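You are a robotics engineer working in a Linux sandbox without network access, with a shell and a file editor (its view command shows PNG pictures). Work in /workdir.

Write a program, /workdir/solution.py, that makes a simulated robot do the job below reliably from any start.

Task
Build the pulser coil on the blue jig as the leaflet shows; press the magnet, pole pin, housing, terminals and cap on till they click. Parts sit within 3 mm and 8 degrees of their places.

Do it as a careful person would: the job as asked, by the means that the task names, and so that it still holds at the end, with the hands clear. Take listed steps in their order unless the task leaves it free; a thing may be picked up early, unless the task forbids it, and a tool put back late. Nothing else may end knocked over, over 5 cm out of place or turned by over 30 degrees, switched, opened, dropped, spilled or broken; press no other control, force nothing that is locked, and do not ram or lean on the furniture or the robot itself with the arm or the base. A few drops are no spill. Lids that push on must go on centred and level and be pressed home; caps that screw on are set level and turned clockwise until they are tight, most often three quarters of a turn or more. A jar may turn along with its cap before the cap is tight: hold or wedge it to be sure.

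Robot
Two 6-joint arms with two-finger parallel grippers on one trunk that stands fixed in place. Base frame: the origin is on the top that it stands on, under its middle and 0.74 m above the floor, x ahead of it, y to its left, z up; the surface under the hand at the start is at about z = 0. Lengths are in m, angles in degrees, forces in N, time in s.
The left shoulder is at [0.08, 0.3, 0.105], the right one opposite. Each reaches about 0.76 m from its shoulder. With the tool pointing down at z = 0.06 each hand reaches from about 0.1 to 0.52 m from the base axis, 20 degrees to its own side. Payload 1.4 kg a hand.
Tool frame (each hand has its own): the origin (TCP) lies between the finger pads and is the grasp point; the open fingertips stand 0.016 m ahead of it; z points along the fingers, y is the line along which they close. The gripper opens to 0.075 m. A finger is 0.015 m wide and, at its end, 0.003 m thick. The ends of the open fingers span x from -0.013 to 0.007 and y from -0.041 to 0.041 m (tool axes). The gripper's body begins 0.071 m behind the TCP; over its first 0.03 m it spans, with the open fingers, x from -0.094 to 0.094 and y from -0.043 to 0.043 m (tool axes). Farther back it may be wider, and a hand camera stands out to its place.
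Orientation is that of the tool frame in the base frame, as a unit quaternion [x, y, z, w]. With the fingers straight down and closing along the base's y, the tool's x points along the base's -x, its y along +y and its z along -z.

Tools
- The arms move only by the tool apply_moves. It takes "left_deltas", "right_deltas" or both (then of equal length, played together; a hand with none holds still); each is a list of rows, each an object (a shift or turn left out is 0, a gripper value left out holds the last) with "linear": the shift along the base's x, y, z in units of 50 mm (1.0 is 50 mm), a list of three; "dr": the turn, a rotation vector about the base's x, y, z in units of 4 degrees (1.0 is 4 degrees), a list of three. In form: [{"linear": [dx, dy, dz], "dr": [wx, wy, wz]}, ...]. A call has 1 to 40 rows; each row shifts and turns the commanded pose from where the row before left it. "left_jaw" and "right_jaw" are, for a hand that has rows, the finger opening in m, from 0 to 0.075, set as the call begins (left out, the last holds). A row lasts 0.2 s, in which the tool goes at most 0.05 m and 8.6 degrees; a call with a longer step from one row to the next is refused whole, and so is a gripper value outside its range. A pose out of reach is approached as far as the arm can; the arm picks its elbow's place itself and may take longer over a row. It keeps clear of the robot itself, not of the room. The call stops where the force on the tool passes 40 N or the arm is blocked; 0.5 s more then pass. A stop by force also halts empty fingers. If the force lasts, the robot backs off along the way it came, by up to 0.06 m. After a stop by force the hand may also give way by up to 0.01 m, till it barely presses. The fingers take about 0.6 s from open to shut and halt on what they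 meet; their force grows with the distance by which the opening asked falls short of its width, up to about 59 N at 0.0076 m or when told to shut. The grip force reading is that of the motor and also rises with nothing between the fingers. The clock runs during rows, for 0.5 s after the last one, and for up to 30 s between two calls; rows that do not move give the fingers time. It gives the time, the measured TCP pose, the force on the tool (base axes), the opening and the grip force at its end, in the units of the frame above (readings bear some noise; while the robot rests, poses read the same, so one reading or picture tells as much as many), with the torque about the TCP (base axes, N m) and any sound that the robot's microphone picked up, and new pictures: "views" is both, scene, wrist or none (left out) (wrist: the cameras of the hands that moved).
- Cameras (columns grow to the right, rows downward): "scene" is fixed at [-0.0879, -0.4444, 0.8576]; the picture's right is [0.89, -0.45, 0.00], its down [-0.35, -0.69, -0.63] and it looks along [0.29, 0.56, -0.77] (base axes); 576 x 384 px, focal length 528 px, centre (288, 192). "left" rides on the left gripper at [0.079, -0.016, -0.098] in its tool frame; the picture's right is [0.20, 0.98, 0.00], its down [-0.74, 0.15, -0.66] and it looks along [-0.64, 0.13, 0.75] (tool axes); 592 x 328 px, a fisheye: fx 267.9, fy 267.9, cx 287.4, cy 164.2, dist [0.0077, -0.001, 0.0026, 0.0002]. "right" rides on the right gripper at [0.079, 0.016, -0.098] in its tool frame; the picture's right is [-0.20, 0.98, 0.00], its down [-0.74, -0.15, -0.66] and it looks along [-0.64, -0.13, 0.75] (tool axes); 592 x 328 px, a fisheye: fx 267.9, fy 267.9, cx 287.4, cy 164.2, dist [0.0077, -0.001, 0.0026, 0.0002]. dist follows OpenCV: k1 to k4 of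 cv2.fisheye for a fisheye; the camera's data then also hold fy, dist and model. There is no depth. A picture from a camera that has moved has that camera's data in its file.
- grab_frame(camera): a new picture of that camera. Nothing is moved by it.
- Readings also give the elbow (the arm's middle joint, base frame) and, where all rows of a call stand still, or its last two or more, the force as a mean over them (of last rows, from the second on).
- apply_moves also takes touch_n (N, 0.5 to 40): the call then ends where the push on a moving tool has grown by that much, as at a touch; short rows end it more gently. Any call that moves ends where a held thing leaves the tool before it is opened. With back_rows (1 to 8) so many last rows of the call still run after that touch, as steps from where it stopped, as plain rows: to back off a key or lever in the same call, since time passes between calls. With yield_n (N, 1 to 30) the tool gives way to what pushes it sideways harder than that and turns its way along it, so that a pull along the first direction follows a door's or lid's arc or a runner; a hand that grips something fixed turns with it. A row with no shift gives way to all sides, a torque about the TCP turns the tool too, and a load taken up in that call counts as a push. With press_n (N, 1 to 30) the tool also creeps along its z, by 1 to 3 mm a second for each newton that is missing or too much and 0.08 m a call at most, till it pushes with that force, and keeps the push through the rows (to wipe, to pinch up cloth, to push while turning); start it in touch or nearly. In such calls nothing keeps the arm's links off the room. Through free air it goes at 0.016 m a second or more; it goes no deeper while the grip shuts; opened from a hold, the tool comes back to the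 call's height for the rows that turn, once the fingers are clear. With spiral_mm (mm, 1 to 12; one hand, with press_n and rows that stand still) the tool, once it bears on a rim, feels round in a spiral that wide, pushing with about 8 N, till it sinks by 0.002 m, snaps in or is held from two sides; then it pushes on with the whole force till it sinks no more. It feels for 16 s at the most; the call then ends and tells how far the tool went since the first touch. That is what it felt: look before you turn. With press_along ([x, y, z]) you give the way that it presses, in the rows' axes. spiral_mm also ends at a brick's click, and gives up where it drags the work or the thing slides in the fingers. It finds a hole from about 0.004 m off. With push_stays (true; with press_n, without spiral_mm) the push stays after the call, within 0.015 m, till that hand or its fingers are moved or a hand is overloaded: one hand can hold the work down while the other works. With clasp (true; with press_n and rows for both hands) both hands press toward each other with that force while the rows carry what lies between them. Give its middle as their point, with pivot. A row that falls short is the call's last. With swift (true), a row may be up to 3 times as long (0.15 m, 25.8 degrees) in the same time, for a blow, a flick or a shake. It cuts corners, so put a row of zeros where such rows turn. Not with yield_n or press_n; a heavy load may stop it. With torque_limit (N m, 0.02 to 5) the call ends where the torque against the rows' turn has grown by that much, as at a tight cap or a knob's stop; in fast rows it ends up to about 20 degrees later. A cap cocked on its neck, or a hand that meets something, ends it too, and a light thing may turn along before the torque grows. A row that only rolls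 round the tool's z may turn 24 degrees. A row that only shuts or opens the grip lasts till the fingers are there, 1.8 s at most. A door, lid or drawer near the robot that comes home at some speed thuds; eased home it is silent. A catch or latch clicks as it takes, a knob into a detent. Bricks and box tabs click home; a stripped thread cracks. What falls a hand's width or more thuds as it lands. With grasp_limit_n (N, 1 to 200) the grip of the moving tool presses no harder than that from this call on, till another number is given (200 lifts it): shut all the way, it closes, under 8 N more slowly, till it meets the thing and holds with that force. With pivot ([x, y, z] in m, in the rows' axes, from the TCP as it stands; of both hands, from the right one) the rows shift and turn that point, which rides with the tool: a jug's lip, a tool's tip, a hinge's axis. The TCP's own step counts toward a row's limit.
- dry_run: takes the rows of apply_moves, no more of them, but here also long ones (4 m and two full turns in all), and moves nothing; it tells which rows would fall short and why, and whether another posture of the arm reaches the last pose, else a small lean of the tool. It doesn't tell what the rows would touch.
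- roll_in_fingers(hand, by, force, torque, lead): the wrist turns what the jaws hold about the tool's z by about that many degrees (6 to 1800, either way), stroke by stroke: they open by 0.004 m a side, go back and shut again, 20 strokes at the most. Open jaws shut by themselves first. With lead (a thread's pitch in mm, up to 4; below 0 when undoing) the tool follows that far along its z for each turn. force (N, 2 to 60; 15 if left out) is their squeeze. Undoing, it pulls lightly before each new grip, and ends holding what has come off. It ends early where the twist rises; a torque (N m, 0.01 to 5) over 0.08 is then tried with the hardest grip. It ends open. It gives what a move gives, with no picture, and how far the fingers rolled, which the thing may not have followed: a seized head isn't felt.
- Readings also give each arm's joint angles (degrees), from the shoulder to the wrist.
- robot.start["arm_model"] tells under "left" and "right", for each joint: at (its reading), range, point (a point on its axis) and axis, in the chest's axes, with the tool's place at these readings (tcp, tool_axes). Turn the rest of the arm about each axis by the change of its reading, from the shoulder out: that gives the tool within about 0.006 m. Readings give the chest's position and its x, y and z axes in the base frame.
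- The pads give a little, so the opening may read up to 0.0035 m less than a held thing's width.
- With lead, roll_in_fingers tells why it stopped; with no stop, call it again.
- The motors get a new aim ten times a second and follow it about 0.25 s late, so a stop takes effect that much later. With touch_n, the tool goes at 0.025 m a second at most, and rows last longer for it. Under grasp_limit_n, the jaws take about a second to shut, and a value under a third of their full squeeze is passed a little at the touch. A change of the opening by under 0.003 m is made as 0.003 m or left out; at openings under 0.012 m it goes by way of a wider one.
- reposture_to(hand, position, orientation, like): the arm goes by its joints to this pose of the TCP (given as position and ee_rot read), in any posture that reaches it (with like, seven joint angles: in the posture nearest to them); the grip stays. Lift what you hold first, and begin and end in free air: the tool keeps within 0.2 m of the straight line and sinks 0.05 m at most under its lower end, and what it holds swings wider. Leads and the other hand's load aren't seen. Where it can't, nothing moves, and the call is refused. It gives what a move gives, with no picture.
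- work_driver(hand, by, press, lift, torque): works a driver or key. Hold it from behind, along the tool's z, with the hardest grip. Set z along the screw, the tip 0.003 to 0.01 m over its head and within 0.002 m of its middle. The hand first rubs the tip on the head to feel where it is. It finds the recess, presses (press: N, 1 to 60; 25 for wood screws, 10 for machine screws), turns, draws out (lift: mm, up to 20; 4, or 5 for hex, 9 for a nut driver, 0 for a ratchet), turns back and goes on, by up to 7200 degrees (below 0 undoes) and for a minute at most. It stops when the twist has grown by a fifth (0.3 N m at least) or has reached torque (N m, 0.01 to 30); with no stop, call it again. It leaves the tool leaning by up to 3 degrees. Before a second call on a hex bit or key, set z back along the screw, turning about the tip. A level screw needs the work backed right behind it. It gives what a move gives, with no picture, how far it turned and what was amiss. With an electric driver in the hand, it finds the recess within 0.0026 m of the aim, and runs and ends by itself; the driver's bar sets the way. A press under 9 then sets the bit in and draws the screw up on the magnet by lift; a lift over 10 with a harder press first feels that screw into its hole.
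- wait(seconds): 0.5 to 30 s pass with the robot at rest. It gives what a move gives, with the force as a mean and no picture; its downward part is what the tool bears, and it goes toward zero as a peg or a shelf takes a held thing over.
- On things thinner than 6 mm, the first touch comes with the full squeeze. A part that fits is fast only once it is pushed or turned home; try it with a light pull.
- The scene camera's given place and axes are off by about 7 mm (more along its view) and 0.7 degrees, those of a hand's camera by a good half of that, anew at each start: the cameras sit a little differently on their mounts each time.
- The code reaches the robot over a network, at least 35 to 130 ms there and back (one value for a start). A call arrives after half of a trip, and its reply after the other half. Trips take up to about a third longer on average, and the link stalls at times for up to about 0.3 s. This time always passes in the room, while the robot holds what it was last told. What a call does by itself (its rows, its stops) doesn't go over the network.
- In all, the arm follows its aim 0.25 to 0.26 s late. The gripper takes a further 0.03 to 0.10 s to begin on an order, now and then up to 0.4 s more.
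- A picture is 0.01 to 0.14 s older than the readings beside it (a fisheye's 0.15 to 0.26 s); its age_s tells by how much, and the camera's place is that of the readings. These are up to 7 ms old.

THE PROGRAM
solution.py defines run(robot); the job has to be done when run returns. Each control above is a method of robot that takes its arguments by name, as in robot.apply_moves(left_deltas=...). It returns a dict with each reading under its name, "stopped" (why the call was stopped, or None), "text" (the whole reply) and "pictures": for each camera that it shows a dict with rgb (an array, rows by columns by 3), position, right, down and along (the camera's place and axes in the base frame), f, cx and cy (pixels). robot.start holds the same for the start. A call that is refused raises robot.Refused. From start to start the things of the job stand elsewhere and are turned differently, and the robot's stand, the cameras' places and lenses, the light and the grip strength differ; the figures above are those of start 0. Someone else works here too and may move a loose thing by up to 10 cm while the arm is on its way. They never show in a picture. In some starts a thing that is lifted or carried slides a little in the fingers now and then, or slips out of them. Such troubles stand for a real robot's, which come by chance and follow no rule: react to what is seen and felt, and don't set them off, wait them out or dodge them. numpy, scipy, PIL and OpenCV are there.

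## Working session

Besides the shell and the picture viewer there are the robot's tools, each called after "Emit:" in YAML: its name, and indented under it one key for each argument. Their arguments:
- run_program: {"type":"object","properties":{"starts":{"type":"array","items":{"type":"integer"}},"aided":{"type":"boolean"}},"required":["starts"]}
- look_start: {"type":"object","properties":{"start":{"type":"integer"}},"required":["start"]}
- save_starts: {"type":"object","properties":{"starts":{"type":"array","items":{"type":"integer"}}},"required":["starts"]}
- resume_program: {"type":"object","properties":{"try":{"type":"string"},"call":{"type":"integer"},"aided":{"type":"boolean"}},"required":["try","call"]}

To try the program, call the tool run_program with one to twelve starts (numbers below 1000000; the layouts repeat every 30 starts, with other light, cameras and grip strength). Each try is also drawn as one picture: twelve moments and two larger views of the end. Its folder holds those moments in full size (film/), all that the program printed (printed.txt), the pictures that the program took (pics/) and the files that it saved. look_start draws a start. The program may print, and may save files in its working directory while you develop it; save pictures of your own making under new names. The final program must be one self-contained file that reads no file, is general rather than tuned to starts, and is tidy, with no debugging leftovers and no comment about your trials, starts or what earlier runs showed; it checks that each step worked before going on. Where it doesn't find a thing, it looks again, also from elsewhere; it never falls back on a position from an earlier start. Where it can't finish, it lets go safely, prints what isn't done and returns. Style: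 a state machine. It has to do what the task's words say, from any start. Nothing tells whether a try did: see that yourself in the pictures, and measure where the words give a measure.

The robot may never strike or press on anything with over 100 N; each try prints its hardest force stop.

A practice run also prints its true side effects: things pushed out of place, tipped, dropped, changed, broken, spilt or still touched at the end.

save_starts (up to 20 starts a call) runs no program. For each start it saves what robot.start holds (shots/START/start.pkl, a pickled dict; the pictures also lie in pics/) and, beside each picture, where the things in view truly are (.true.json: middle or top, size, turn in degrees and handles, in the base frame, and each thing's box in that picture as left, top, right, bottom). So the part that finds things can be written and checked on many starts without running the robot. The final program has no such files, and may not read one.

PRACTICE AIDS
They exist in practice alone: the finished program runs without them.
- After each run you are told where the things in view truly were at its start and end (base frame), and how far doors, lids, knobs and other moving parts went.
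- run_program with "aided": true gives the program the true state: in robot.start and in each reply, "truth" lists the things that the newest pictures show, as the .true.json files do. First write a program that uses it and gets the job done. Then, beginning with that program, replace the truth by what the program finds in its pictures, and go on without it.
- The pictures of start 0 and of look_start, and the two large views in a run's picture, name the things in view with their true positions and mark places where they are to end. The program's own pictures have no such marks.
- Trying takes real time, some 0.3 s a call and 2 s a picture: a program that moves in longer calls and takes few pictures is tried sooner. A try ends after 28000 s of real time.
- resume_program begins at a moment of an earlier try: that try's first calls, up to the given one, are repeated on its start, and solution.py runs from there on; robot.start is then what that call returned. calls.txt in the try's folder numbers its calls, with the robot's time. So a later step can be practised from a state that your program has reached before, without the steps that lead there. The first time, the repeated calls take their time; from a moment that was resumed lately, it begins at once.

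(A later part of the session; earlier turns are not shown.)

```bash
cd /workdir && cat src/f_cell.py src/g_find.py
```

```text
# --------------------------------------------------------------------------- the workplace

@lru_cache(maxsize=32)
def hand_points(narrow, wide):
    """Points on the hand, in tool axes, while its jaws go between two openings (mm)."""
    points = list(product(np.linspace(-94, 94, 11), np.linspace(-45, 45, 5), (-71, -120)))
    points += product((-105, -55, -5), (-40, 0, 40), (-160, -200))
    for z in (15, 11, 6, 0, -7, -15, -25, -36, -48, -60):
        back = np.interp(z, (-62, 15), (-72, -6.9))
        outer = wide / 2 + np.interp(z, (-62, -12, 15), (28, 7.6, 2.9))
        points += product(np.linspace(back, 6.4, 6), (-outer, -narrow / 2, narrow / 2, outer), [z])
    return np.array(points) * MM


class Cell:
    """The robot at its bench, and all that it knows of both."""

    def __init__(self, robot):
        self.link, self.belief = Link(robot), Belief()
        self.arms = [Arm(name, self.link, self.belief) for name in ("right", "left")]
        self.parked = set()
        self.jig = self.strap = self.rig = self.bench = None
        self.boards, self.loose, self.built = [], [], []

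    def photo(self, arm):
        view = View(self.link.call("grab_frame", camera=arm.name)["pictures"][arm.name])
        view.pose = arm.camera.pose()
        view.blockers = [(arm.fingers.shape, inverse(arm.camera.local()), 0.8 * MM)]
        return view

    @property
    def fixtures(self):
        return [self.jig, self.strap, *self.boards]

    @property
    def things(self):
        return self.fixtures + self.built + self.loose

    def sight(self, arm, view, thing, least=0.3):
        """Look for a thing in a hand's new picture and, if it is there, learn from it."""
        seen = view.in_blue() if thing is self.jig else copy(view) if thing is arm.fingers else view
        if thing is arm.fingers:
            seen.blockers = []
        found = thing.find(arm.camera, seen, self.things + [arm.held] * bool(arm.held), least)
        view.pose = arm.camera.pose()
        return found

    def sight_carried(self, arm, view):
        """Look at the part in a hand. If it fits far better elsewhere, it has slid in the fingers."""
        before, outcomes = self.belief.state(), []
        swivel = 0 if arm.held.kind.round else 8
        for slide, doubt in ((spread(0, 0), 0), (spread((2.5, 0, 3), (0, swivel, 0)), 0.1)):
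            self.belief.restore(before)
            self.belief.loosen(arm.held, slide)
            found = self.sight(arm, view, arm.held)
            outcomes.append(((found.merit if found else 0.25) - doubt, self.belief.state()))
        self.belief.restore(max(outcomes, key=lambda outcome: outcome[0])[1])

    def glimpse_jig(self, arm, view):
        """Take in roughly where a hand's picture has the jig, so that its edges can be found."""
        def where():
            return inverse(arm.camera.pose()) @ self.jig.pose()

        if (place := spot_jig(view)) is not None:
            rates = self.belief.rates(where, arm.camera.keys + self.jig.keys)[:3]
            self.belief.measure(rates, gap(where(), inverse(view.pose) @ place)[:3], [6 * MM] * 3)

    def touches(self, thing, corners, height):
        """Take in that the lowest of these corners of a thing is at this height."""
        def where():
            return pose(min(apply(thing.pose(), corners), key=lambda point: point[2]))

        rates = self.belief.rates(where, thing.keys)[2:3]
        self.belief.measure(rates, [height - where()[2, 3]], [0.4 * MM])

    def risk(self, tool, points, but=None):
        """A measure of how near points that ride on a tool come to anything: 3 for a touch."""
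        margin = 0.07 * np.maximum(FINGERTIP[0, 2] - points[:, 2], 0)
        points = apply(tool, points)
        gaps = [4 * (points[:, 2] - margin).min(), (self.bench.wall_distance(points) - margin).min()]
        near = [thing for thing in self.things if thing is not but and norm(thing.position - tool[:3, 3]) < 0.22]
        gaps += [thing.distance(points, margin, 4 if thing in (self.strap, *self.boards) else 1).min()
                 for thing in near + [self.rig] * bool(self.rig)]
        return 3 * np.exp(-np.array(gaps) / (2.5 * MM)).sum()

    def lowest_route(self, arm, goal, tucked):
        """The lowest route to a goal that keeps the hand and its load well clear, and what risk is left."""
        if not self.bench:
            return 0, arm.route(goal, min(arm.pose()[2, 3], goal[2, 3]), tucked)
        points, routes = hand_points(0, round(arm.opening / MM) + 5), []
        if arm.held:
            points = np.r_[points, apply(arm.held.local(), arm.held.shape.corners)]
        for height in np.arange(0.075 if arm.held else 0.06, 0.16, 0.015):
            route = arm.route(goal, height, tucked)
            level = [shifted(a, -UP * 8 * MM) for a in route if a[2, 3] > height - MM]
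            routes.append((max(self.risk(a, points) for a in level), route))
            if routes[-1][0] < 0.1:
                break
        return min(routes, key=lambda each: each[0])

    def way(self, arm, goal):
        """The safest route to a goal that the arm may take; None if there is none."""
        if arm.stopped:
            arm.lift(0.02)
        routes = []
        for tucked in (False, True):
            with suppress(Setback):
                risk, route = self.lowest_route(arm, arm.within_reach(goal), tucked)
                routes += [(risk, route)] * arm.may_follow(route)
                if routes and risk < 0.5:
                    break
        return min(routes, key=lambda each: each[0])[1] if routes else None

    def travel(self, arm, route, **options):
        if not route:
            raise Setback(f"there is no way for the {arm.name} arm")
        self.parked.discard(arm)
        arm.move(route, rest=1, **options)
        if norm(gap(arm.aim, arm.reading)[:3]) > 15 * MM:
            raise Setback(f"something holds the {arm.name} arm back")

    def park(self, but=None):
        for arm in self.arms:
            if arm is not but and arm not in self.parked:
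                out = arm.side * 12 * DEG
                self.travel(arm, self.way(arm, hand_pose(arm.chain.foot + towards(out) * arm.HANDY + UP * 0.14, out)))
                self.parked.add(arm)

    def go(self, arm, goal, **options):
        self.park(but=arm)
        self.travel(arm, self.way(arm, goal), **options)

    def look_at(self, arm, point, distance, lean, swing=0.0):
        """A picture of a point from this far, just ahead of the fingertips; swing turns the hand.
        None if the arm can't get there."""
        tool = hand_pose(point, bearing(point - arm.chain.foot) - arm.side * swing * DEG, lean * DEG)
        tool = tool @ pose(-apply(arm.camera.local(), unit(np.array([0, -0.22, 1])) * distance))
        if self.bench and self.risk(tool, hand_points(0, 75)) > 1:
            return None
        self.park(but=arm)
        if not (route := self.way(arm, tool)):
            return None
        self.travel(arm, route, jaw=0.075)
        return self.photo(arm)

    def look_around(self, stations):
        """Pictures from those stations that can be reached, placed by the jig where they show it."""
        for arm, *station in stations:
            if view := self.look_at(arm, *station):
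                self.sight(arm, view, self.jig, 0.5)
                yield view

    def add_jig(self, place):
        self.jig = Thing(self.belief, place, spread((14, 14, 0.3), (0.05, 0.05, 2.5)), JIG)
        self.strap = Thing(Belief(), pose(UP * (STRAP_TOP - JIG_TOP)), spread(0, 0), STRAP, self.jig)

    def add_loose(self, kind, place):
        tilt, heading = (0.2, 0.01) if kind.round and abs(place[2, 2]) > 0.9 else (1, 3)
        self.loose.append(Thing(self.belief, place, spread((3, 3, 0.5), (tilt, tilt, heading)), kind.shape, kind=kind))
        return self.loose[-1]


# -------------------------------------------------------------------------- finding things

PITCH = 2 * MM  # of the grids that are laid over the bench
SURVEYED = 0.3, 0.4  # how far the bench is searched around the jig


def grid(middle, half, height=0.0):
    x, y = np.meshgrid(*(m + np.arange(-h, h, PITCH) for m, h in zip(middle, half)))
    return np.dstack([x, y, 0 * x + height])


def best_cover(image, points, half):
    """Where on a grid a rectangle has the image's highest mean: that mean and the rectangle's pose."""
    offsets, options = grid((0, 0), [norm(half)] * 2), []
    for heading in np.arange(0, 180, 3) * DEG:
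        inside = np.float32((np.abs(offsets @ turn(UP * heading))[..., :2] < half).all(-1))
        cover = cv2.filter2D(image, -1, inside / inside.sum(), borderType=cv2.BORDER_CONSTANT)
        options.append((cover.max(), heading, cover.argmax()))
    cover, heading, index = max(options)
    return cover, pose(points.reshape(-1, 3)[index], turn(UP * heading))


def opened(mask, size):
    return cv2.morphologyEx(np.uint8(mask), cv2.MORPH_OPEN, np.ones(np.broadcast_to(size, 2), np.uint8))


def closed(mask, size):
    return 1 - opened(np.pad(1 - mask, size, constant_values=1), size)[size:-size, size:-size]


def largest_patch(mask):
    _, labels, stats, _ = cv2.connectedComponentsWithStats(np.uint8(mask))
    return np.uint8(labels == 1 + np.argmax([*stats[1:, cv2.CC_STAT_AREA], 0]))


def spot_jig(view):
    """The rough pose of the jig, if this picture shows it."""
    points = grid((0.3, 0), (0.22, 0.3), 0.75 * JIG_TOP)
    pixels, seen = view.sees(points)
    blue = np.float32((cv2.remap(view.in_blue().rgb, pixels, None, cv2.INTER_LINEAR) > 50) & (seen > 0))
    cover, place = best_cover(cv2.GaussianBlur(blue, (0, 0), 2), points, JIG.points.max((0, 1))[:2])
    return shifted(place, UP * 0.25 * JIG_TOP) if cover > 0.7 else None


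class Bench:
    """Where the bench is, where it is bare, and the wall that the leaflet makes at its back."""

    def __init__(self, origin, top, bare, walled):
        self.room, before, behind = (cv2.distanceTransform(mask, cv2.DIST_L2, 5) * PITCH
                                     for mask in (bare, 1 - walled, walled))
        self.origin, self.wall, self.top = origin, before - behind, (top > 0) & (before > 5 * MM)

    def index(self, points):
        index = np.clip((points - self.origin)[..., 1::-1] / PITCH + 0.5, 0, np.array(self.wall.shape) - 1).astype(int)
        return index[..., 0], index[..., 1]

    def bears(self, points):
        return self.top[self.index(points)]

    def wall_distance(self, points):
        """The wall is taken to lean back from its foot."""
        return 0.87 * self.wall[self.index(points - AHEAD * 0.5 * points[..., 2:])]

    def bare_spots(self):
        """Some points of bare bench, and how much room each has."""
        rows, columns = np.array(np.nonzero(self.room[::4, ::4])) * 4
        return self.origin + np.c_[columns, rows, 0 * rows] * PITCH, self.room[rows, columns]


@dataclass(eq=False)
class Lead:
    """A place where a part seems to lie. A merit above zero seldom comes by chance."""

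    LIKELY, SURE = -0.11, 0.12

    kind: Kind
    place: np.ndarray
    merit: float
    inspected: bool = False

    @property
    def promise(self):
        return self.merit + 0.1 * (not self.inspected)

    def near(self, point, reach):
        return norm((self.place[:3, 3] - point)[:2]) < reach


class Finder:
    """Finds things in several pictures, which it lays together on a grid over the bench."""

    SHIFTS = np.array([s for s in product(range(-8, 9), repeat=2) if norm(s) < 8.5]) * 1.6 * MM

    def __init__(self, cell, views, doubt, points):
        self.cell, self.views, self.doubt, self.points = cell, views, doubt, points
        self.lay_out()

    def lay_out(self):
        self.level = self.level_at(self.points)
        self.seen = [view.sees(self.points + UP * (self.level[..., None] + BOARD_TOP)) for view in self.views]

    def level_at(self, points):
        """The height of what lies under these points."""
        return np.max([(thing.distance(points * [1, 1, 0] + UP * 2 * MM) < 0) * thing.position[2]
                       for thing in self.cell.fixtures], axis=0)

    def is_plain(self, points):
        """Whether these points are off the leaflet and the strap, which are as grey as some parts."""
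        return (self.cell.bench.wall_distance(points) > 5 * MM) & (self.cell.strap.distance(points * [1, 1, 0]) > 3 * MM)

    def paint(self, view, name):
        """A paint in a view, but for where the known parts are."""
        image = np.float32(view.paints[name]) / 255
        for part in self.cell.built + self.cell.loose:
            pixels = view.project(apply(part.pose(), part.shape.corners))
            if view.shows(pixels).any():
                hull = cv2.convexHull(np.int32(pixels.round()))
                cv2.polylines(cv2.fillConvexPoly(image, hull, 0), [hull], True, 0, 14 if name == "steel" else 5)
        return image

    def mosaic(self, paint):
        total = sum(cv2.remap(self.paint(view, paint), pixels, None, cv2.INTER_LINEAR) * weight
                    for view, (pixels, weight) in zip(self.views, self.seen))
        return np.float32(total / (sum(weight for _, weight in self.seen) + 0.2))

    def best_views(self, points, count):
        """Some views that show these points well, and from different sides."""
        merits = np.array([view.sees(points)[1].mean() * (view.sees(points)[1] > 0).mean() ** 3 for view in self.views])
        eyes = np.array([view.pose[:3, 3] for view in self.views])
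        merits *= self.cell.bench.wall_distance(np.linspace(eyes, points.mean(0), 20)).min(0) > 0
        rays, best = unit(eyes - points.mean(0)), []
        while len(best) < count and merits.max() > 0.05:
            best.append(self.views[merits.argmax()])
            merits = merits * np.minimum(norm(rays - rays[merits.argmax()]) / 0.6, 1)
        return best

    def fit(self, shape, place, scale, views):
        """A shape fitted to these views, how well it fits them, and the cameras' poses that suit it."""
        belief = Belief()
        thing = Thing(belief, place, scale, shape)
        cameras = [Thing(belief, view.pose, self.doubt) for view in views]
        found = [thing.find(camera, view.evened, self.cell.things, 0.15) for camera, view in zip(cameras, views)]
        gain = sum(each.share * (each.merit - 0.3) for each in found if each)
        merit = 0.3 + gain / sum(0.4 + 0.6 * each.share if each else 1 for each in found)
        return thing, merit - 0.07 * (len(views) == 1), [camera.pose() for camera in cameras]

    def bench(self):
        bare, wood, blue, grey = (self.mosaic(paint) for paint in ("bench", "wood", "blue", "grey"))
        walled = (grey + blue > 0.6) & (self.points[..., 0] > self.cell.jig.position[0] + 0.1)
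        walled = largest_patch(opened(closed(opened(walled, 5), 5), (45, 7)))
        return Bench(self.points[0, 0].copy(), closed(opened(bare + wood + blue > 0.4, 7), 45),
                     np.uint8(bare > 0.4), np.maximum.accumulate(walled, axis=1))

    def find_boards(self):
        """The boards lie where rectangles of their sizes cover the most wood.
        The tall test rig stands on the wood that is left."""
        wood, details = self.mosaic("wood") - 0.5, self.mosaic("steel")
        for shape in BOARDS:
            cover, place = best_cover(wood, self.points + UP * BOARD_TOP, shape.corners.max(0)[:2])
            if cover > 0.2:
                ends = place, place @ pose(rotation=turn(UP * np.pi))
                sockets = [shape.distance(apply(inverse(end), self.points + UP * 1.5 * BOARD_TOP)) for end in ends]
                place = ends[np.argmax([details[distance < 2 * MM].sum() for distance in sockets])]
                board = Thing(Belief(), place, spread(0, 0), shape)
                self.refit(board, spread((3, 3, 0.1), (0.05, 0.05, 1.5)))
                wood[board.distance(self.points) < 5 * MM] = -0.5
                self.cell.boards.append(board)
        behind = self.points[..., 0] > self.cell.jig.position[0]
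        foot = self.points[largest_patch((wood > -0.2) & behind & (self.cell.bench.wall > 0)) > 0]
        if len(foot) > 150:
            self.cell.rig = Thing(Belief(), pose(foot.min(0) - RIG.corners.min(0)), spread(0, 0), RIG)
        self.lay_out()

    def refit(self, board, scale):
        """Make a board and the views that show its edges agree."""
        edges = apply(board.pose(), board.shape.points[:, 0])
        if views := [view for view in self.views if view.sees(edges)[1].mean() > 0.3]:
            fitted, _, cameras = self.fit(board.shape, board.place, scale, views)
            board.place = fitted.pose()
            for view, camera in zip(views, cameras):
                view.pose = camera

    def candidates(self, kind, count):
        """Points of the bench where the pictures have a patch of a part's paint and size."""
        paint, size = self.mosaic(kind.paint), kind.radius / PITCH
        paint -= cv2.morphologyEx(paint, cv2.MORPH_OPEN, cv2.getStructuringElement(cv2.MORPH_ELLIPSE, (int(3 * size) | 1,) * 2))
        paint *= np.float32(0.3 + 0.7 * self.is_plain(self.points))
        merit = cv2.GaussianBlur(paint, (0, 0), size / 3.5) - 0.8 * cv2.GaussianBlur(paint, (0, 0), size * 1.2)
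        for board in self.cell.boards:
            merit *= board.distance(self.points + UP * 2 * BOARD_TOP) > 5 * MM
        merit *= self.cell.bench.bears(self.points)
        for _ in range(count):
            index = np.unravel_index(merit.argmax(), merit.shape)
            if merit[index] < 0.04:
                return
            yield self.points[index] + UP * self.level[index]
            merit[norm(self.points - self.points[index]) < 0.9 * kind.radius] = 0

    def poses_at(self, kind, point):
        """The ways a part may lie at this point; a large one may have one side up on an edge."""
        places = [pose(point - UP * kind.shape.lowest(pose(rotation=rest)), rest) for rest in kind.rests]
        near = norm((self.points - point)[..., :2]) < kind.radius + 4 * MM
        uphill = (self.level[near] - self.level[near].mean()) @ self.points[near]
        if not kind.round and np.ptp(self.level[near]) > 5 * MM:
            tilt = np.cross(unit(uphill), UP) * BOARD_TOP / (1.2 * kind.radius)
            places += [shifted(place, np.r_[0, 0, 6 * MM - point[2], tilt]) for place in places if place[2, 2] > 0.9]
        return places

    def glance(self, kind, place, views):
        """Slide a part's outline over these views: how well it fits at best, and where."""
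        scores, spots = [], []
        for view in views:
            local = inverse(view.pose) @ place
            outline = Outline(view.evened, kind.shape, local, [])
            if len(outline.at) < 5:
                return 0, place
            shifts = self.SHIFTS * view.focal / norm(local[:3, 3])
            swept = outline.sweep(shifts)
            scores.append(swept.max() - 0.6 * swept.mean())
            spots.append(view.on_level(view.pixels(local[:3, 3]) + shifts[swept.argmax()], place[2, 3]))
        place = pose(np.median(spots, axis=0), place[:3, :3])
        discord = 0.01 * norm(spots - place[:3, 3]).mean() / self.doubt[0]
        return np.mean(scores) - discord + (self.stands_out(kind, place, views) if kind is PIN else 0), place

    def painted(self, kind, place, views):
        """How much of a part at this place has its paint."""
        points = apply(place, kind.shape.corners * (0.5 if kind.round else 0.4))
        return np.mean([np.percentile(cv2.remap(self.paint(view, kind.paint), np.float32(view.project(points))[None],
                                                None, cv2.INTER_LINEAR), 70) for view in views])

    def stands_out(self, kind, place, views):
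        """The merit of a grey part at this place for being greyer than what lies around it."""
        points, back = grid(place[:2, 3], [kind.radius + 0.03] * 2, kind.shape.lowest(place) - MM), inverse(place)
        plain, contrasts = self.is_plain(points), []
        for view in views:
            pixels, seen = view.sees(points)
            grey = cv2.remap(self.paint(view, "grey"), pixels, None, cv2.INTER_LINEAR)
            part, fringe, around = (kind.shape.hides(apply(back, view.pose[:3, 3]), apply(back, points), margin * MM)
                                    & plain & (seen > 0) for margin in (0, 2, 7))
            contrasts.append(np.subtract(*(grey[area].sum() / (area.sum() + 8) for area in (part, around & ~fringe))))
        return 0.3 * min(np.mean(contrasts) - 0.38, 0.2)

    def settled(self, kind, part):
        """A fitted part's pose once it rests on the surface that suits it best."""
        place, slot = part.pose(), part.belief.slots[part]
        askew = min((turn_between(place[:3, :3] @ rest[2], UP) for rest in kind.rests), key=norm)
        if kind.round or norm(askew) < 4.5 * DEG:
            place = shifted(place, np.r_[0, 0, 0, askew])
        slope, options = part.belief.cov[slot[2], slot[:3]], []
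        for level in (0, STRAP_TOP, BOLT_TOP, BOARD_TOP, JIG_TOP):
            rise = level - kind.shape.lowest(place)
            there = shifted(place, slope / slope[2] * rise)
            body, under = apply(there, kind.shape.points[:, 0]), np.r_[there[:2, 3], level]
            sunk = max(0, *(-thing.distance(body).min() for thing in self.cell.fixtures))
            afloat = min(level, *(abs(thing.distance(under)) for thing in self.cell.fixtures))
            options.append((rise ** 2 / slope[2] / 2 + (sunk ** 2 + afloat ** 2) / MM ** 2, there))
        return min(options, key=lambda option: option[0])

    @staticmethod
    def hollows(place, views):
        """How plainly a housing at this place has its mouth and its middle hole where the pictures are dark."""
        half, total = HOUSING.shape.corners.max(0), 0
        for view in views:
            def light(face, *alongs):
                spots = apply(place, [face * half + AHEAD * x * MM for x in alongs])
                return np.log(cv2.remap(view.rgb, np.float32(view.project(spots))[None], None, cv2.INTER_LINEAR).mean() + 25)

            eye = unit(apply(inverse(place), view.pose[:3, 3]))
            if eye[2] > 0:
                darker = light(UP, -10, -8, 8, 10) - light(UP, -1, 1)
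            else:
                walls = [light(face * np.sign(eye), 0) for face in (AHEAD, ACROSS)]
                darker = np.average(walls, weights=eye[:2] ** 2) - light(-UP, -12, -6, 6, 12)
            total += max(abs(eye[2]) - 0.15, 0) * (darker - (0.1 if eye[2] > 0 else 0.25))
        return total

    def judged(self, kind, place, views):
        """How well a part fits near this pose, and its exact pose."""
        beside = min(thing.distance(place[:3, 3]) for thing in self.cell.fixtures) < kind.radius + 5 * MM
        tilt = 7 if beside and not kind.round else 0.7
        scale = spread((2.5, 2.5, 4 if beside else 0.5), (tilt, tilt, 6))
        part, merit, cameras = self.fit(kind.shape, place, scale, views)
        if kind is HOUSING:
            sides = [part.pose() @ pose(rotation=turn(AHEAD * angle * DEG)) for angle in (0, 90, 180, 270)]
            if index := np.argmax([self.hollows(side, views) for side in sides]):
                part, merit, cameras = self.fit(kind.shape, sides[index], scale, views)
        views = [view.moved_to(camera) for view, camera in zip(views, cameras)]
        merit += min(self.painted(kind, part.pose(), views) - 0.4, 0)
        if kind.paint not in HUES:
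            merit += self.stands_out(kind, part.pose(), views)
        misfit, place = self.settled(kind, part)
        merit -= 0.02 * (place[2, 2] < 0.5) + 0.004 * misfit
        among_plugs = self.cell.rig and abs(place[1, 3] - self.cell.rig.position[1]) < RIG.corners[:, 1].max()
        return Lead(kind, place, merit - kind.chance - 0.08 * bool(among_plugs))

    def leads(self, kind, count):
        """Where such a part may lie that isn't known yet, the likeliest place first."""
        fits, leads = [], []
        for point in self.candidates(kind, count * (2 if kind is PIN else 1)):
            views = self.best_views(point + kind.shape.corners[::7] + UP * kind.height / 2, 3)
            glances = [self.glance(kind, place, views[:2]) for place in self.poses_at(kind, point) if views]
            places = [place for _, place in sorted(glances, key=lambda glance: -glance[0])]
            upright = [place for place in places[3:] if place[2, 2] > 0.9]
            fits += [self.judged(kind, place, views) for place in places[:3] + upright[:1]]
            if any(fit.merit > Lead.SURE for fit in fits):
                break
        for lead in sorted(fits, key=lambda fit: -fit.merit):
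            if all(norm(gap(lead.place, other.place)[:2]) > 1.5 * kind.radius for other in leads):
                leads.append(lead)
        return leads
```

```bash
cd /workdir && cat src/h_plan.py; cat dev/pe.py
```

```text
# ------------------------------------------------------------------------ choosing a grip

@dataclass
class Plan:
    """How to take a part, and where to."""

    arm: Arm
    grip: np.ndarray  # the tool's pose in the part's frame
    width: float  # of the part between the fingers
    opening: float
    cost: float
    hold: np.ndarray = None  # the same grip in the frame that the part has on the jig
    spot: np.ndarray = None  # or else the tool's pose for setting it down on the bench

    @property
    def steep(self):
        """Whether the fingers stand at a steep angle to the part's axis, as on a lying terminal."""
        return self.grip[2, 2] > -np.cos(40 * DEG)


class Planner:
    """Finds a way to bring a part to its seat or, failing that, into a better pose on the bench."""

    LEANS = np.array([-36, -30, -20, -10, 0, 10, 20, 30, 36]) * DEG

    def __init__(self, cell, part, seat, failed=(), setbacks=0):
        self.cell, self.part, self.seat, self.failed = cell, part, seat, failed
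        self.too_risky = 9 + 2 * setbacks
        self.kind, self.place = part.kind, part.pose()
        self.quarters = round(tilt_of(self.place) / (np.pi / 2))

    def best(self):
        grips = sorted(self.grips(), key=lambda plan: plan.cost)
        for finish in (self.to_seat, self.to_its_foot, self.to_free_spot):
            plans = (finish(grip) for grip in grips if self.can_take(grip))
            while some := list(islice(filter(None, plans), 16)):
                for plan in sorted(some, key=lambda plan: plan.cost):
                    end = plan.spot if plan.hold is None else self.seat @ plan.hold
                    self.cell.park(but=plan.arm)
                    if all(self.cell.way(plan.arm, goal) for goal in (self.place @ plan.grip, end)):
                        return plan
        raise Setback("neither hand can take it where it lies")

    def grips(self):
        if self.kind.round and not self.quarters:
            axes = [towards(angle) for angle in np.arange(24) * 15 * DEG]
        else:
            axes = [axis for axis in (*np.eye(3), *-np.eye(3)) if abs(self.place[2, :3] @ axis) < 0.45]
        for axis, lean in product(axes, self.LEANS):
            across = self.place[:3, :3] @ axis
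            down = unit(across * across[2] - UP)
            rotation = np.c_[np.cross(across, down), across, down] @ turn(-ACROSS * lean)
            width = (*self.kind.size, self.kind.height)[np.abs(axis).argmax()]
            risk, opening, tool = self.safest(self.place @ self.grip_at(self.place[:3, :3].T @ rotation), width)
            for arm in self.cell.arms * int(risk < self.too_risky):
                repeats = sum(np.exp(-norm(gap(tool, other)[3:]) / 0.6) for other in self.failed)
                cost = risk + self.strain(arm, tool) + 2 * repeats + 0.3 * (width > self.kind.size[1])
                yield Plan(arm, inverse(self.place) @ tool, width, opening, cost)

    def safest(self, tool, width):
        """Where it is tight, the jaws open less and grip a little off the part's middle, or higher up."""
        short = self.kind.shape.lowest(self.place) + 0.6 * MM - apply(tool, FINGERTIP)[:, 2].min()
        options = []
        for up, off in product((0, 3) if self.quarters else (0,), (0, -3, 3)):
            aside = shifted(tool, UP * (max(short, 0) + up * MM) + np.cross(tool[:3, 1], UP) * off * MM)
            for play in (10, 6.5, 4.5):
                opening, handicap = width + play * MM, 12 / play - 1.2 + abs(off) / 2 + up / 1.5
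                if not options or handicap < min(options)[0] < 100:
                    options.append((self.risk(aside, width, opening) + handicap, opening, aside))
        return min(options)

    def grip_at(self, rotation):
        """The tool's pose in the part's frame when it is turned like this."""
        tips = FINGERTIP @ rotation.T
        onward = UP if rotation[2, 2] > 0.2 else -UP
        position = (rotation[:, 2] * 7.8 * MM - tips.mean(0)) * [1, 1, 0]
        return pose(position + onward * (self.kind.height / 2 - self.kind.bare - (tips @ onward).max()), rotation)

    def risk(self, tool, narrow, wide):
        return self.cell.risk(tool, hand_points(round(narrow / MM), round(wide / MM)), self.part)

    @staticmethod
    def strain(arm, tool):
        """How awkward a pose is for an arm."""
        out = (tool[:3, 3] - arm.chain.foot)[:2]
        roll = wrapped(bearing(tool[:3, 1]) - bearing(out) - np.pi / 2)
        lean = np.arcsin(tool[2, 0])
        return (roll / 1.4) ** 2 + max(lean, -1.5 * lean) / 0.4 + ((norm(out) - 0.31) / 0.17) ** 2

    @staticmethod
    def can_lower(arm, tool, height):
        return all(arm.room(shifted(tool, UP * z)) > 3 * DEG for z in (0, height))

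    def can_take(self, plan):
        return self.can_lower(plan.arm, self.place @ plan.grip, 0.035)

    def to_seat(self, plan):
        if plan.steep and (self.kind is not TERMINAL or plan.grip[2, 2] > -np.cos(62 * DEG)):
            return None
        options = []
        for angle in np.arange(0, 360, 15 if self.kind.round else 180) * DEG:
            hold = pose(rotation=turn(UP * angle)) @ plan.grip
            cost = self.strain(plan.arm, self.seat @ hold)
            if cost < 7:
                options.append((cost + self.risk(self.seat @ hold, plan.width, plan.width + 6 * MM), hold))
        for cost, hold in sorted(options, key=lambda option: option[0]):
            if cost < self.too_risky and self.can_lower(plan.arm, self.seat @ hold, self.kind.travel + 0.012):
                return replace(plan, hold=hold, cost=plan.cost + cost)
        return None

    def to_its_foot(self, plan):
        """Tip it so far that it falls a quarter turn nearer to upright. A terminal wouldn't stand."""
        return self.to_bench(plan, self.quarters - 1) if self.quarters and self.kind is not TERMINAL else None

    def to_free_spot(self, plan):
        return self.to_bench(plan, self.quarters)

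    def put_away(self, plan):
        """The tool's pose for setting down a part that is in the hand."""
        plan = replace(plan, grip=inverse(self.part.local()))
        if plan := self.to_bench(plan, 0) or self.to_bench(plan, 1):
            return plan.spot
        raise Setback("there is no room to set it down")

    def to_bench(self, plan, quarters):
        options = []
        spot = self.free_spots[plan.arm]
        out = bearing(spot - plan.arm.chain.foot)
        for roll, lean in product(np.arange(-100, 101, 20) * DEG, self.LEANS):
            place = hand_pose(spot, out + roll, lean) @ inverse(plan.grip)
            askew = abs(tilt_of(place) - quarters * np.pi / 2)
            if askew < 30 * DEG:
                tool = shifted(place, -UP * self.kind.shape.lowest(place)) @ plan.grip
                top_outward = quarters % 2 * max(place[:3, 2] @ towards(out) + 0.4, 0)  # hard to stand up
                options.append((askew / (5 * DEG) + 6 * top_outward + self.strain(plan.arm, tool)
                                + self.risk(tool, plan.width, plan.width + 20 * MM), tool))
        for cost, tool in sorted(options, key=lambda option: option[0]):
            if self.can_lower(plan.arm, tool, 0.03):
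                return replace(plan, spot=tool, cost=plan.cost + cost)
        return None

    @cached_property
    def free_spots(self):
        """For each arm, a handy spot of bare bench with much room around it."""
        spots, room = self.cell.bench.bare_spots()
        room = np.minimum(room, spots[:, 0] - 0.13)
        for thing in self.cell.things:
            room = np.minimum(room, thing.distance(spots))
        return {arm: spots[(np.minimum(room, 0.06) - 0.2 * np.abs(norm(spots - arm.chain.foot) - 0.32)
                            - 0.2 * np.maximum(norm(spots - [0.24, 0, 0]) - 0.08, 0)).argmax()]
                for arm in self.cell.arms}


# perception eval: pe.py survey|close[,kin...] [runs]   prints true merit / best junk merit (x100)
exec(open('/workdir/dev/data.py').read())
import time
from multiprocessing import Pool
np.set_printoptions(precision=0,suppress=True,linewidth=170); cv2.setNumThreads(1)
def mkcell(J):
    c=Cell.__new__(Cell); c.belief=Belief(); c.add_jig(J); c.rig=None; c.boards,c.loose,c.built,c.bench=[],[],[],None; return c
def judge(kind,L,T,near=None):
    ts=[t for t in T if t['name']==NAMES[kind.name]]
    if not L or not ts: return f'!!{kind.name}:none'
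    if near is not None: L=sorted(L,key=lambda l:not l.near(near,.015))
    m,p=L[0].merit,L[0].place
    t=min(ts,key=lambda t:norm(t['centre']-p[:3,3])); e=(p[:3,3]-t['centre'])*1e3; tt=t['tilt']%180 if kind in(MAGNET,BOBBIN) else t['tilt']; dt=tilt_of(p)/DEG-tt
    riv=max([l.merit for l in L if min(norm(u['centre']-l.place[:3,3]) for u in ts)>.02],default=-1)
    bad=norm(e[:2])>18 or abs(e[2])>2.5 or abs(dt)>4
    rank=[f'{i}:{l.merit*100:.0f}' for i,l in enumerate(L) if min(norm(u['centre']-l.place[:3,3]) for u in ts)<.02]
    return (f'!!{rank}' if bad else '')+f'{kind.name[:3]} {m*100:.0f}'+(f'/{riv*100:.0f}' if riv>-.12 else '')+(f' {e} t{tilt_of(p)/DEG:.0f}/{tt}' if bad or tt>3 else '')+(f' h{bearing(p[:3,2])/DEG:.0f}' if tt>45 else '')
def tile(v,kind,p,txt):
    c=v.project(p[:3,3]); h=max(24,kind.radius*1.5*268/norm(p[:3,3]-v.pose[:3,3])); z=80/h; im=crop(v.rgb,c,h,z,flip=False,gamma=.8)
    for q in ((Outline(v,kind.shape,inverse(v.pose)@p,[]).at[:,::3].reshape(-1,2)-c+h)*z).round().astype(int):
        if 0<=q.min() and q.max()<160: im[q[1],q[0]]=(0,255,255)
    im=np.ascontiguousarray(im[::-1,::-1]); cv2.putText(im,txt,(2,11),0,.4,(255,255,255)); return im
def tiles(f,run,kind,L,T):
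    o=[]; t=[t for t in T if t['name']==NAMES[kind.name]]; m,p=(L[0].merit,L[0].place) if L else (0,None)
    for q,txt in ((p,f'{run[-2:]} {kind.name[:3]} {m*100:.0f}'),(pose(min(t,key=lambda t:0 if p is None else norm(t['centre']-p[:3,3]))['centre']) if t else None,'true')):
        vs=[] if q is None else f.best_views(apply(q,kind.shape.corners[::7]),1)
        o.append(tile(vs[0],kind,q,txt) if vs else np.zeros((160,160,3),np.uint8))
    return o
def first_survey(V):
    i=[v.state for v in V].index('SURVEY'); S=[]
    while i<len(V) and V[i].state=='SURVEY': S.append(V[i]); i+=1
    return S
def surveyed(run):
    V,J=load(run); S=first_survey(V); c=mkcell(J)
    f=Finder(c,S,spread(2.5,.5),grid(J[:3,3]*[1,1,0],SURVEYED)); c.bench=f.bench(); f.find_boards()
    return V,S,c,f
def one(run):
    ims=[]; t0=time.time(); out=[]; V,S,c,f=surveyed(run); T=truths(S)
    if len(c.boards)<2: out.append('!!boards')
    if MODE=='survey':
        out.append(str(c.rig and (apply(c.rig.pose(), c.rig.shape.corners[[0, -1]]) - c.jig.position)[:, :2].ravel() * 1e3))
        for kind in (CAP,TERMINAL,TERMINAL,BRACKET,HOUSING,BOBBIN,MAGNET,PIN):
            L=f.leads(kind,5); out.append(judge(kind,L,T))
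            if '!!' in out[-1]: ims+=tiles(f,run,kind,L,T)
            if L and L[0].merit>Lead.LIKELY: c.add_loose(kind,L[0].place)
    else:
        I=[v for v in V if v.state=='INSPECT']; i=0; done=[]
        while i<len(I):
            vs=[I[i]]+[v for v in I[i+1:i+2] if v.kind==I[i].kind and v.n<=I[i].n+4]; i+=len(vs); kind=KIND[NAMES[vs[0].kind]]; T=truths(vs)
            ts=[t for t in T if t['name']==NAMES[kind.name] and t['centre'][2]<.035 and all(norm(v.project(t['centre'])-[287,105])<50 for v in vs)]
            if not ts or (ONLY and kind.name[:3] not in ONLY) or len(vs)<2: continue
            t=min(ts,key=lambda t:norm(vs[0].project(t['centre'])-[287,105])); c.loose=[]
            if sum(norm(t['centre']-d)<.003 for d in done)>=1+bool(ONLY): continue
            done.append(t['centre'])
            f=Finder(c,vs,spread(1.5,.3),grid(t['centre'],(.07,.07)))
            for b in c.boards: f.refit(b,spread((4,4,.1),(.05,.05,1)))
            f.lay_out()
            for k in (CAP,TERMINAL,BRACKET,HOUSING,BOBBIN,MAGNET,PIN):
                if k is not kind and not any(u['name']==NAMES[k.name] and norm(u['centre']-t['centre'])<.09 for u in T): continue
                L=f.leads(k,2)
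                if k is kind:
                    out.append(judge(kind,L,T,t['centre'] if k is TERMINAL else None))
                    if '!!' in out[-1] or ONLY: ims+=tiles(f,run,kind,L,T)[:2-bool(ONLY)]
                    break
                if L and L[0].merit>0: c.add_loose(k,L[0].place)
    return f'{run[-2:]} {time.time()-t0:.0f}s '+' | '.join(out),ims
if __name__=='__main__' and sys.argv[0].endswith('pe.py'):
    MODE,*ONLY=sys.argv[1].split(',')
    with Pool(2) as P:
        I=[]
        for r,i in P.imap(one,[x.split('/')[-1] for r in sys.argv[2:] or ['01[45]_*'] for x in sorted(glob.glob('/workdir/runs/'+r))]): print(r,flush=True); I+=i
    if I: sheet(I[:56],8)
```

```bash
cd /workdir && cat src/i_job.py
```

```text
# --------------------------------------------------------------------------------- the job

class State(Enum):
    FIND_JIG = auto()
    CALIBRATE = auto()
    SURVEY = auto()
    INSPECT = auto()
    GRASP = auto()
    SET_DOWN = auto()
    CARRY = auto()
    INSERT = auto()
    PRESS = auto()
    RELEASE = auto()
    CHECK = auto()
    TAMP = auto()
    RECOVER = auto()
    FINISH = auto()
    END = auto()


class Job:
    """The state machine. Each state is the method of its name, which returns the next state."""

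    MOST_SETBACKS = 12  # for one step
    MOST_LANDINGS = 28  # in search of a seat
    BRACKET_PLAY = spread((0.8, 0.8, 0.1), (0.1, 0.1, 1.2))
    CLOSE_LOOKS = (0.17, 10), (0.2, -12), (0.22, 28)  # distance and lean

    def __init__(self, robot):
        self.cell = Cell(robot)
        self.part = self.plan = None
        self.leads, self.visited, self.failed, self.landings = [], [], [], []
        self.setbacks = self.surveys = self.searches = self.carries = self.presses = 0

    def run(self):
        state = State.FIND_JIG
        while state is not State.END:
            try:
                state = getattr(self, state.name.lower())()
            except Setback as setback:
                print(f"{self.kind.name}: {setback}")
                state = self.once_more(State.RECOVER)

    def once_more(self, state):
        self.setbacks += 1
        return state if self.setbacks <= self.MOST_SETBACKS else State.FINISH

    # What the states share

    @property
    def missing(self):
        return [kind for kind, _ in STEPS[len(self.cell.built):]]

    @property
    def kind(self):
        return self.missing[0]

    @property
    def arm(self):
        return self.plan.arm

    @property
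    def clicked(self):
        return self.cell.link.clicks > sum(part.kind.clicks for part in self.cell.built)

    @property
    def gripping(self):
        return -4 * MM < self.arm.opening - self.plan.width < 1.5 * MM

    def check_grip(self):
        if not self.gripping:
            raise Setback("it isn't between the fingers as it should be")

    def seat(self):
        """Where the part of this step belongs."""
        cell = self.cell
        kind, along = STEPS[len(cell.built)]
        base = [cell.jig, *(part for part in cell.built if not part.kind.round)][-1].pose()
        height = cell.jig.position[2] + kind.seat + kind.height / 2
        return pose([*apply(base, AHEAD * along)[:2], height], turn(UP * bearing(base[:3, 0])))

    def off_seat(self):
        return gap(self.seat(), self.part.pose())

    @property
    def sunk(self):
        return self.kind.travel and self.off_seat()[2] < min(0.6 * self.kind.travel, 3.6 * MM)

    def above_seat(self, height):
        """The tool's pose that holds the part this high over its seat."""
        return shifted(self.seat(), UP * height) @ inverse(self.part.local())

    def watch(self, carried=False):
        """Look at the work, and at the part in the hand, which may have slid."""
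        cell, arm = self.cell, self.arm
        view = cell.photo(arm)
        cell.sight(arm, view, cell.jig, 0.5)
        if carried:
            cell.sight_carried(arm, view)
        elif arm.held:
            cell.belief.loosen(arm.held, spread((0.2, 0, 0.3), 0))
            cell.sight(arm, view, arm.held, 0.4)
        for part in cell.built:
            if part.kind is BRACKET:
                cell.belief.fade(part, 0.95)
            if not part.kind.round:
                cell.sight(arm, view, part)
        return view

    def let_go(self, opening):
        """Open the fingers and draw them up off the part."""
        arm, part = self.arm, self.part
        if arm.held:
            part.put(part.pose(), spread(1.5, 3))
            arm.held = None
        arm.set_jaw(opening)
        top = apply(part.pose(), part.shape.corners)[:, 2].max()
        arm.lift(max(top - apply(arm.pose(), FINGERTIP)[:, 2].min(), 0) + 12 * MM)

    def expect_part(self):
        """Note that the part should lie about where it was last known to be."""
        self.leads.append(Lead(self.kind, self.part.pose(), 1.0))

    # The states

    def find_jig(self):
        """The scene camera shows the jig; if it doesn't, the hands look for it."""
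        cell = self.cell

        def views():
            if not self.setbacks:
                yield View(cell.link.robot.start["pictures"]["scene"])
            cell.park()
            if self.setbacks % 2 == 0:
                yield View(cell.link.call("grab_frame", camera="scene")["pictures"]["scene"])
            for arm, x in product(cell.arms, (0.25, 0.35)):
                yield cell.look_at(arm, AHEAD * x, 0.25, 15, 5 * self.setbacks)

        for view in filter(None, views()):
            if (place := spot_jig(view)) is not None:
                cell.add_jig(place)
                return State.CALIBRATE
        raise Setback("the jig is nowhere to be seen")

    def calibrate(self):
        """Look at the jig from several sides, to learn where the hands and their cameras truly are."""
        cell = self.cell
        for arm in cell.arms:
            seen = 0
            for station in ((0.23, 12, 0), (0.19, -10, -45), (0.2, 25, -30), (0.19, -5, 40)):
                if view := cell.look_at(arm, cell.jig.position, *station):
                    cell.sight(arm, view, arm.fingers)
                    if not seen:
                        cell.glimpse_jig(arm, view)
                    seen += bool(cell.sight(arm, view, cell.jig, 0.5))
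            if seen < 3 - self.setbacks // 2:
                raise Setback(f"the {arm.name} hand doesn't see the jig where it seemed to be")
        return State.SURVEY

    def survey(self):
        """Look over the whole bench for the parts, each time from other places."""
        cell, stations = self.cell, []
        middle = cell.jig.position * [1, 1, 0]
        aside = towards(2.4 * self.surveys) * 0.04 * bool(self.surveys)
        self.surveys += 1
        for arm in cell.arms[::-1]:
            stations += [(arm, middle + aside + [x, y * arm.side, 0], 0.25, lean) for x, y, lean in
                         ((-0.13, 0.06, 5), (0, 0.05, 15), (0.11, 0.06, 22), (0.11, 0.21, 20), (0, 0.23, 8))]
            stations.append((arm, arm.chain.foot + aside + towards(-0.6 * arm.side) * 0.17, 0.23, -12))
        cell.boards, cell.loose, self.leads, self.visited = [], [], [], []
        finder = Finder(cell, list(cell.look_around(stations)), spread(2.5, 0.5), grid(middle, SURVEYED))
        cell.bench = finder.bench()
        finder.find_boards()
        for kind in sorted(self.missing, key=PLAINEST_FIRST.index):
            leads = finder.leads(kind, 5)
            self.leads += leads[:3 + 2 * self.searches]
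            if leads and leads[0].merit > Lead.LIKELY:
                cell.add_loose(kind, leads[0].place)
        return State.INSPECT

    @property
    def enough(self):
        """A doubtful find counts only once the whole bench has been searched for a better one."""
        return Lead.LIKELY * (1 if self.searches else 0.5)

    def best_lead(self):
        leads = [lead for lead in self.leads if lead.kind is self.kind and lead.promise > self.enough]
        return max(leads, key=lambda lead: lead.promise) if leads and len(self.visited) < 8 else None

    def inspect(self):
        """Take a close look at where the next part seems to lie, and at all that lies around it."""
        cell, lead = self.cell, self.best_lead()
        if not lead:
            self.searches += 1
            raise Setback("it isn't in sight")
        point = np.minimum(lead.place[:3, 3], [1, 1, 0.03])
        self.visited.append(point)
        arms = sorted(cell.arms, key=lambda arm: abs(norm(point - arm.chain.foot) - 0.33))
        stations = [(arm, point, distance, lean, swing + 15 * np.sin(2.4 * self.setbacks))
                    for (distance, lean), arm, swing in product(self.CLOSE_LOOKS, arms, (-25, 25, -55, 55, 0))]
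        views = list(islice(cell.look_around(stations), 2 + (self.setbacks > 1)))
        self.leads.remove(lead)
        if not views:
            raise Setback("no hand can get a close look at it")
        finder = Finder(cell, views, spread(1.5, 0.3), grid(point, (0.07, 0.07)))
        for board in cell.boards:
            finder.refit(board, spread((4, 4, 0.1), (0.05, 0.05, 1)))
        finder.lay_out()
        self.leads = [other for other in self.leads if other.kind is not self.kind or not other.near(point, 0.02)]
        older = list(self.leads)
        for found, part in self.take_stock(finder, lead):
            if found.kind is self.kind and found.near(point, 0.03) and found.merit > self.enough:
                self.part = part
                return State.GRASP if found.merit > 0 or lead.inspected or found is self.best_lead() else State.INSPECT
        self.leads = [other for other in self.leads if other not in older or other.kind is not self.kind
                      or other.merit > min(lead.merit - 0.08, 0)]
        return State.INSPECT

    def take_stock(self, finder, lead):
        """Find anew the parts that lie around a lead. One whose two ends look alike is taken
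        not to have turned round."""
        cell, finds = self.cell, []
        stale = [part for part in cell.loose if lead.near(part.position, 0.06)]
        cell.loose = [part for part in cell.loose if part not in stale]
        for kind in sorted(self.missing, key=PLAINEST_FIRST.index):
            leads = finder.leads(kind, 2)
            if found := max(leads, key=lambda each: each.merit + 0.05 * each.near(self.visited[-1], 0.02), default=None):
                if kind in REVERSIBLE and found.place[:3, 2] @ lead.place[:3, 2] < -0.3 and kind is lead.kind:
                    found.place = turned_over(found.place)
                found.inspected = any(found.near(spot, 0.03) for spot in self.visited)
                self.leads.append(found)
                same = [part for part in stale if part.kind is kind and found.near(part.position, 0.02)]
                if found.merit > (Lead.LIKELY if same or kind is self.kind else 0.05):
                    stale = [part for part in stale if part not in same]
                    finds.append((found, cell.add_loose(kind, found.place)))
        cell.loose += [part for part in stale if part.kind is not self.kind and not self.setbacks]
        return finds

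    def grasp(self):
        cell, part = self.cell, self.part
        plan = self.plan = Planner(cell, part, self.seat(), self.failed, self.setbacks).best()
        arm = plan.arm

        def above(height):
            return shifted(part.pose() @ plan.grip, UP * height)

        self.failed.append(above(0))
        rise = apply(part.pose(), part.shape.corners)[:, 2].max() - apply(above(0), FINGERTIP)[:, 2].min()
        cell.go(arm, above(rise + 12 * MM), jaw=plan.opening + 15 * MM)
        if not cell.sight(arm, cell.photo(arm), part):
            raise Setback("it isn't where it was")
        arm.move([above(rise + 3 * MM)], pace=0.005, rest=2, jaw=plan.opening)
        arm.settle(above(rise + 3 * MM), 0.7 * MM, 3)
        arm.nudge(gap(arm.pose(), above(2 * MM)), pace=0.004)
        cell.sight(arm, cell.photo(arm), part)
        if part.kind.round:
            self.feel_floor(above(0))
        arm.settle(above(0), 0.6 * MM, 5)
        short = gap(above(0), arm.pose())
        if norm(short[:2]) > 3 * MM or short[2] > min(0.6 * rise, 6 * MM):
            raise Setback("the fingers don't get down beside it")
        arm.nudge(UP * max(arm.lag - 5 * MM, 0), rest=7, jaw=0, grasp_limit_n=45)
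        if not self.gripping:
            arm.set_jaw(plan.opening)
            raise Setback("the fingers don't get hold of it")
        self.leads = [lead for lead in self.leads if lead.kind is not part.kind or not lead.near(part.position, 0.01)]
        self.visited, self.landings, self.searches, self.carries = [], [], 0, 0
        slip = gap(inverse(plan.grip), inverse(arm.pose()) @ part.pose()) * [1, 0, 1, 0, 1, 0]
        part.put(shifted(inverse(plan.grip if plan.hold is None else plan.hold), slip),
                 spread((0.8, 0.3, 1.2), (0.7, 2, 0.7)), arm)
        cell.loose.remove(part)
        arm.held = part
        arm.lift(0.02)
        self.check_grip()
        return State.SET_DOWN if plan.hold is None else State.CARRY

    def feel_floor(self, tool):
        """Touch the surface beside the part, as pictures tell too little of a small part's distance."""
        cell, arm = self.cell, self.arm
        floor = self.part.shape.lowest(self.part.pose())
        drop = apply(tool, FINGERTIP)[:, 2].min() - floor
        if cell.risk(shifted(tool, UP * (1.5 * MM - drop)), arm.points(), self.part) < 2.5:
            arm.settle(tool, 1.2 * MM, 2)
            if arm.lower(drop + 7 * MM) and abs(apply(arm.pose(), FINGERTIP)[:, 2].min() - floor - 1.5 * MM) < 5 * MM:
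                cell.touches(arm, FINGERTIP, floor)
            arm.nudge(UP * (arm.lag + drop), pace=0.004)

    def set_down(self):
        """Put the part on the bench, to take it anew from there."""
        cell, arm, part = self.cell, self.arm, self.part
        spot = self.plan.spot
        if spot is None:
            spot = Planner(cell, part, self.seat()).put_away(self.plan)
        cell.go(arm, shifted(spot, UP * 8 * MM), pace=0.02)
        arm.lower(20 * MM)
        arm.nudge(UP * (arm.lag - MM), pace=0.004)
        self.let_go(self.plan.width + 20 * MM)
        self.expect_part()
        return self.once_more(State.INSPECT)

    def carry(self):
        """Bring the part over its seat. A small one first touches the rim, which tells its height."""
        cell, arm, kind = self.cell, self.arm, self.kind
        self.carries += 1
        self.landings, self.presses = [], 0
        across = unit(self.above_seat(0)[:3, 1] * [1, 1, 0])
        aside = across * np.copysign(5 * MM, across @ (cell.jig.position - self.seat()[:3, 3]))
        aside *= kind.round and kind.travel > 0
        cell.go(arm, shifted(self.above_seat(kind.travel + 12 * MM), aside), pace=0.02)
        self.check_grip()
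        self.watch(carried=True)
        goal = shifted(self.above_seat(kind.travel + 5 * MM), aside)
        arm.move([goal], pace=0.004, rest=1)
        arm.settle(goal, 1.5 * MM, 2)
        if kind.round and arm.lower(12 * MM):
            self.check_grip()
            cell.touches(self.part, kind.shape.corners, JIG_TOP + kind.seat + kind.travel)
        self.watch()
        return State.INSERT

    def insert(self):
        """Set the part on its seat. While it lands on a rim, lift it a little and try beside that,
        farther and farther from the middle."""
        arm, kind, landings = self.arm, self.kind, self.landings
        if self.clicked:
            return State.PRESS
        if len(landings) == self.MOST_LANDINGS:
            raise Setback("it doesn't go into its seat")
        misses = sum(height < min(landings) + 5 * MM for height in landings)
        aside = towards(2.4 * misses) * np.sqrt(max(misses - 2, 0)) * 0.45 * MM
        goal = shifted(self.above_seat(self.off_seat()[2] + 2 * MM if landings else kind.travel + 5 * MM), aside)
        lifted = shifted(arm.aim, UP * (arm.lag + 1.5 * MM + goal[2, 3] - arm.pose()[2, 3]))
        arm.send([lifted, shifted(lifted, gap(arm.pose(), goal) * [1, 1, 0, 1, 1, 1] * 0.8)], pace=0.004, rest=1)
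        if not landings:
            arm.settle(goal, 0.8 * MM, 2)
        arm.lower(self.off_seat()[2] + 4 * MM)
        landings.append(self.off_seat()[2])
        self.check_grip()
        if self.sunk:
            return State.PRESS
        if len(landings) % 3 == 1 or not kind.travel:
            self.watch()
        if kind.guided or kind.travel and len(landings) < 9:
            return State.INSERT
        centred = norm(self.off_seat()[:2] - aside[:2]) < min(0.6 + 0.15 * len(landings), 1.2) * MM
        return State.PRESS if centred else State.INSERT

    def press(self):
        """Push the part down, harder and harder till it clicks."""
        arm, part, kind = self.arm, self.part, self.kind
        joints = arm.joints
        self.presses += 1
        for force in (10, 17, 23, 29) if kind.clicks else (6,):
            arm.push(joints, part.position, force)
            if self.clicked:
                break
        arm.push(joints, part.position, 1)
        if self.clicked or not arm.held:
            return State.RELEASE
        if self.plan.steep:
            part.place = turned_over(part.place)
            raise Setback("it doesn't click with this end down")
        if self.presses > 5:
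            raise Setback("it doesn't click")
        return State.RELEASE if kind.guided else State.INSERT

    def release(self):
        self.let_go(self.plan.width + 6 * MM)
        return State.CHECK

    def check(self):
        """A part is home once it has clicked or, if it isn't one that clicks, is seen in its seat."""
        cell, part, kind = self.cell, self.part, self.kind
        part.put(self.seat(), spread(0.3, 0.4) if self.clicked else spread(1.5, (3, 3, 0.01 if kind.round else 2)))
        cell.loose.append(part)
        seen = cell.sight(self.arm, self.watch(), part, 0.4)
        seated = seen and norm(self.off_seat()[:3]) < (4 if kind.clicks else 2.8) * MM and tilt_of(part.pose()) < 7 * DEG
        cell.loose.remove(part)
        if self.clicked or seated and not kind.clicks:
            base = cell.built[0] if cell.built else cell.jig
            part.put(inverse(base.pose()) @ self.seat(), spread(0.3, 0.4) if cell.built else self.BRACKET_PLAY, base)
            cell.built.append(part)
            self.failed, self.setbacks = [], 0
            return State.INSPECT if self.missing else State.FINISH
        if not seated:
            self.expect_part()
            raise Setback("it doesn't sit right")
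        if self.presses < 3:
            return State.TAMP
        self.part = cell.add_loose(kind, turned_over(self.seat()) if kind in REVERSIBLE else self.seat())
        return self.once_more(State.GRASP)

    def tamp(self):
        """Press on the part's top with the shut fingertips."""
        cell, arm, kind = self.cell, self.arm, self.kind

        def above(height):
            top = apply(self.seat(), [0 if kind.round else 13 * MM, 0, kind.height / 2 + height])
            return hand_pose(top, bearing(top - arm.chain.foot)) @ pose(-FINGERTIP.mean(0))

        cell.go(arm, above(15 * MM), jaw=0)
        self.watch()
        arm.settle(above(7 * MM), 0.6 * MM)
        arm.lower(12 * MM)
        return State.PRESS

    def recover(self):
        """Get clear after a setback, and take the step up again from where that is possible."""
        cell = self.cell
        if not cell.bench:
            return State.FIND_JIG
        if self.plan and self.clicked:
            return State.RELEASE
        if self.plan and self.arm.held:
            self.arm.set_jaw(0)
            if self.gripping:
                self.arm.lift(0.015)
                return State.CARRY if self.plan.spot is None and self.carries < 2 and not self.landings else State.SET_DOWN
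            self.let_go(self.plan.width + 6 * MM)
            if norm(self.off_seat()[:2]) < 4 * MM:
                return State.CHECK
            self.expect_part()
        for arm in cell.arms:
            if arm.pose()[2, 3] < 0.06:
                arm.lift(0.065 - arm.pose()[2, 3])
        return State.INSPECT if self.best_lead() else State.SURVEY

    def finish(self):
        """Put down what is still held, take the hands away and tell what isn't done."""
        if self.plan and self.arm.held:
            with suppress(Setback):
                self.set_down()
            if self.arm.held:
                with suppress(Setback):
                    self.arm.lower(0.2)
                    self.let_go(self.plan.width + 10 * MM)
        with suppress(Setback):
            self.cell.park()
        print("Not done: " + ", ".join(kind.name for kind in self.missing) if self.missing else "The coil is built.")
        return State.END


def run(robot):
    Job(robot).run()
```

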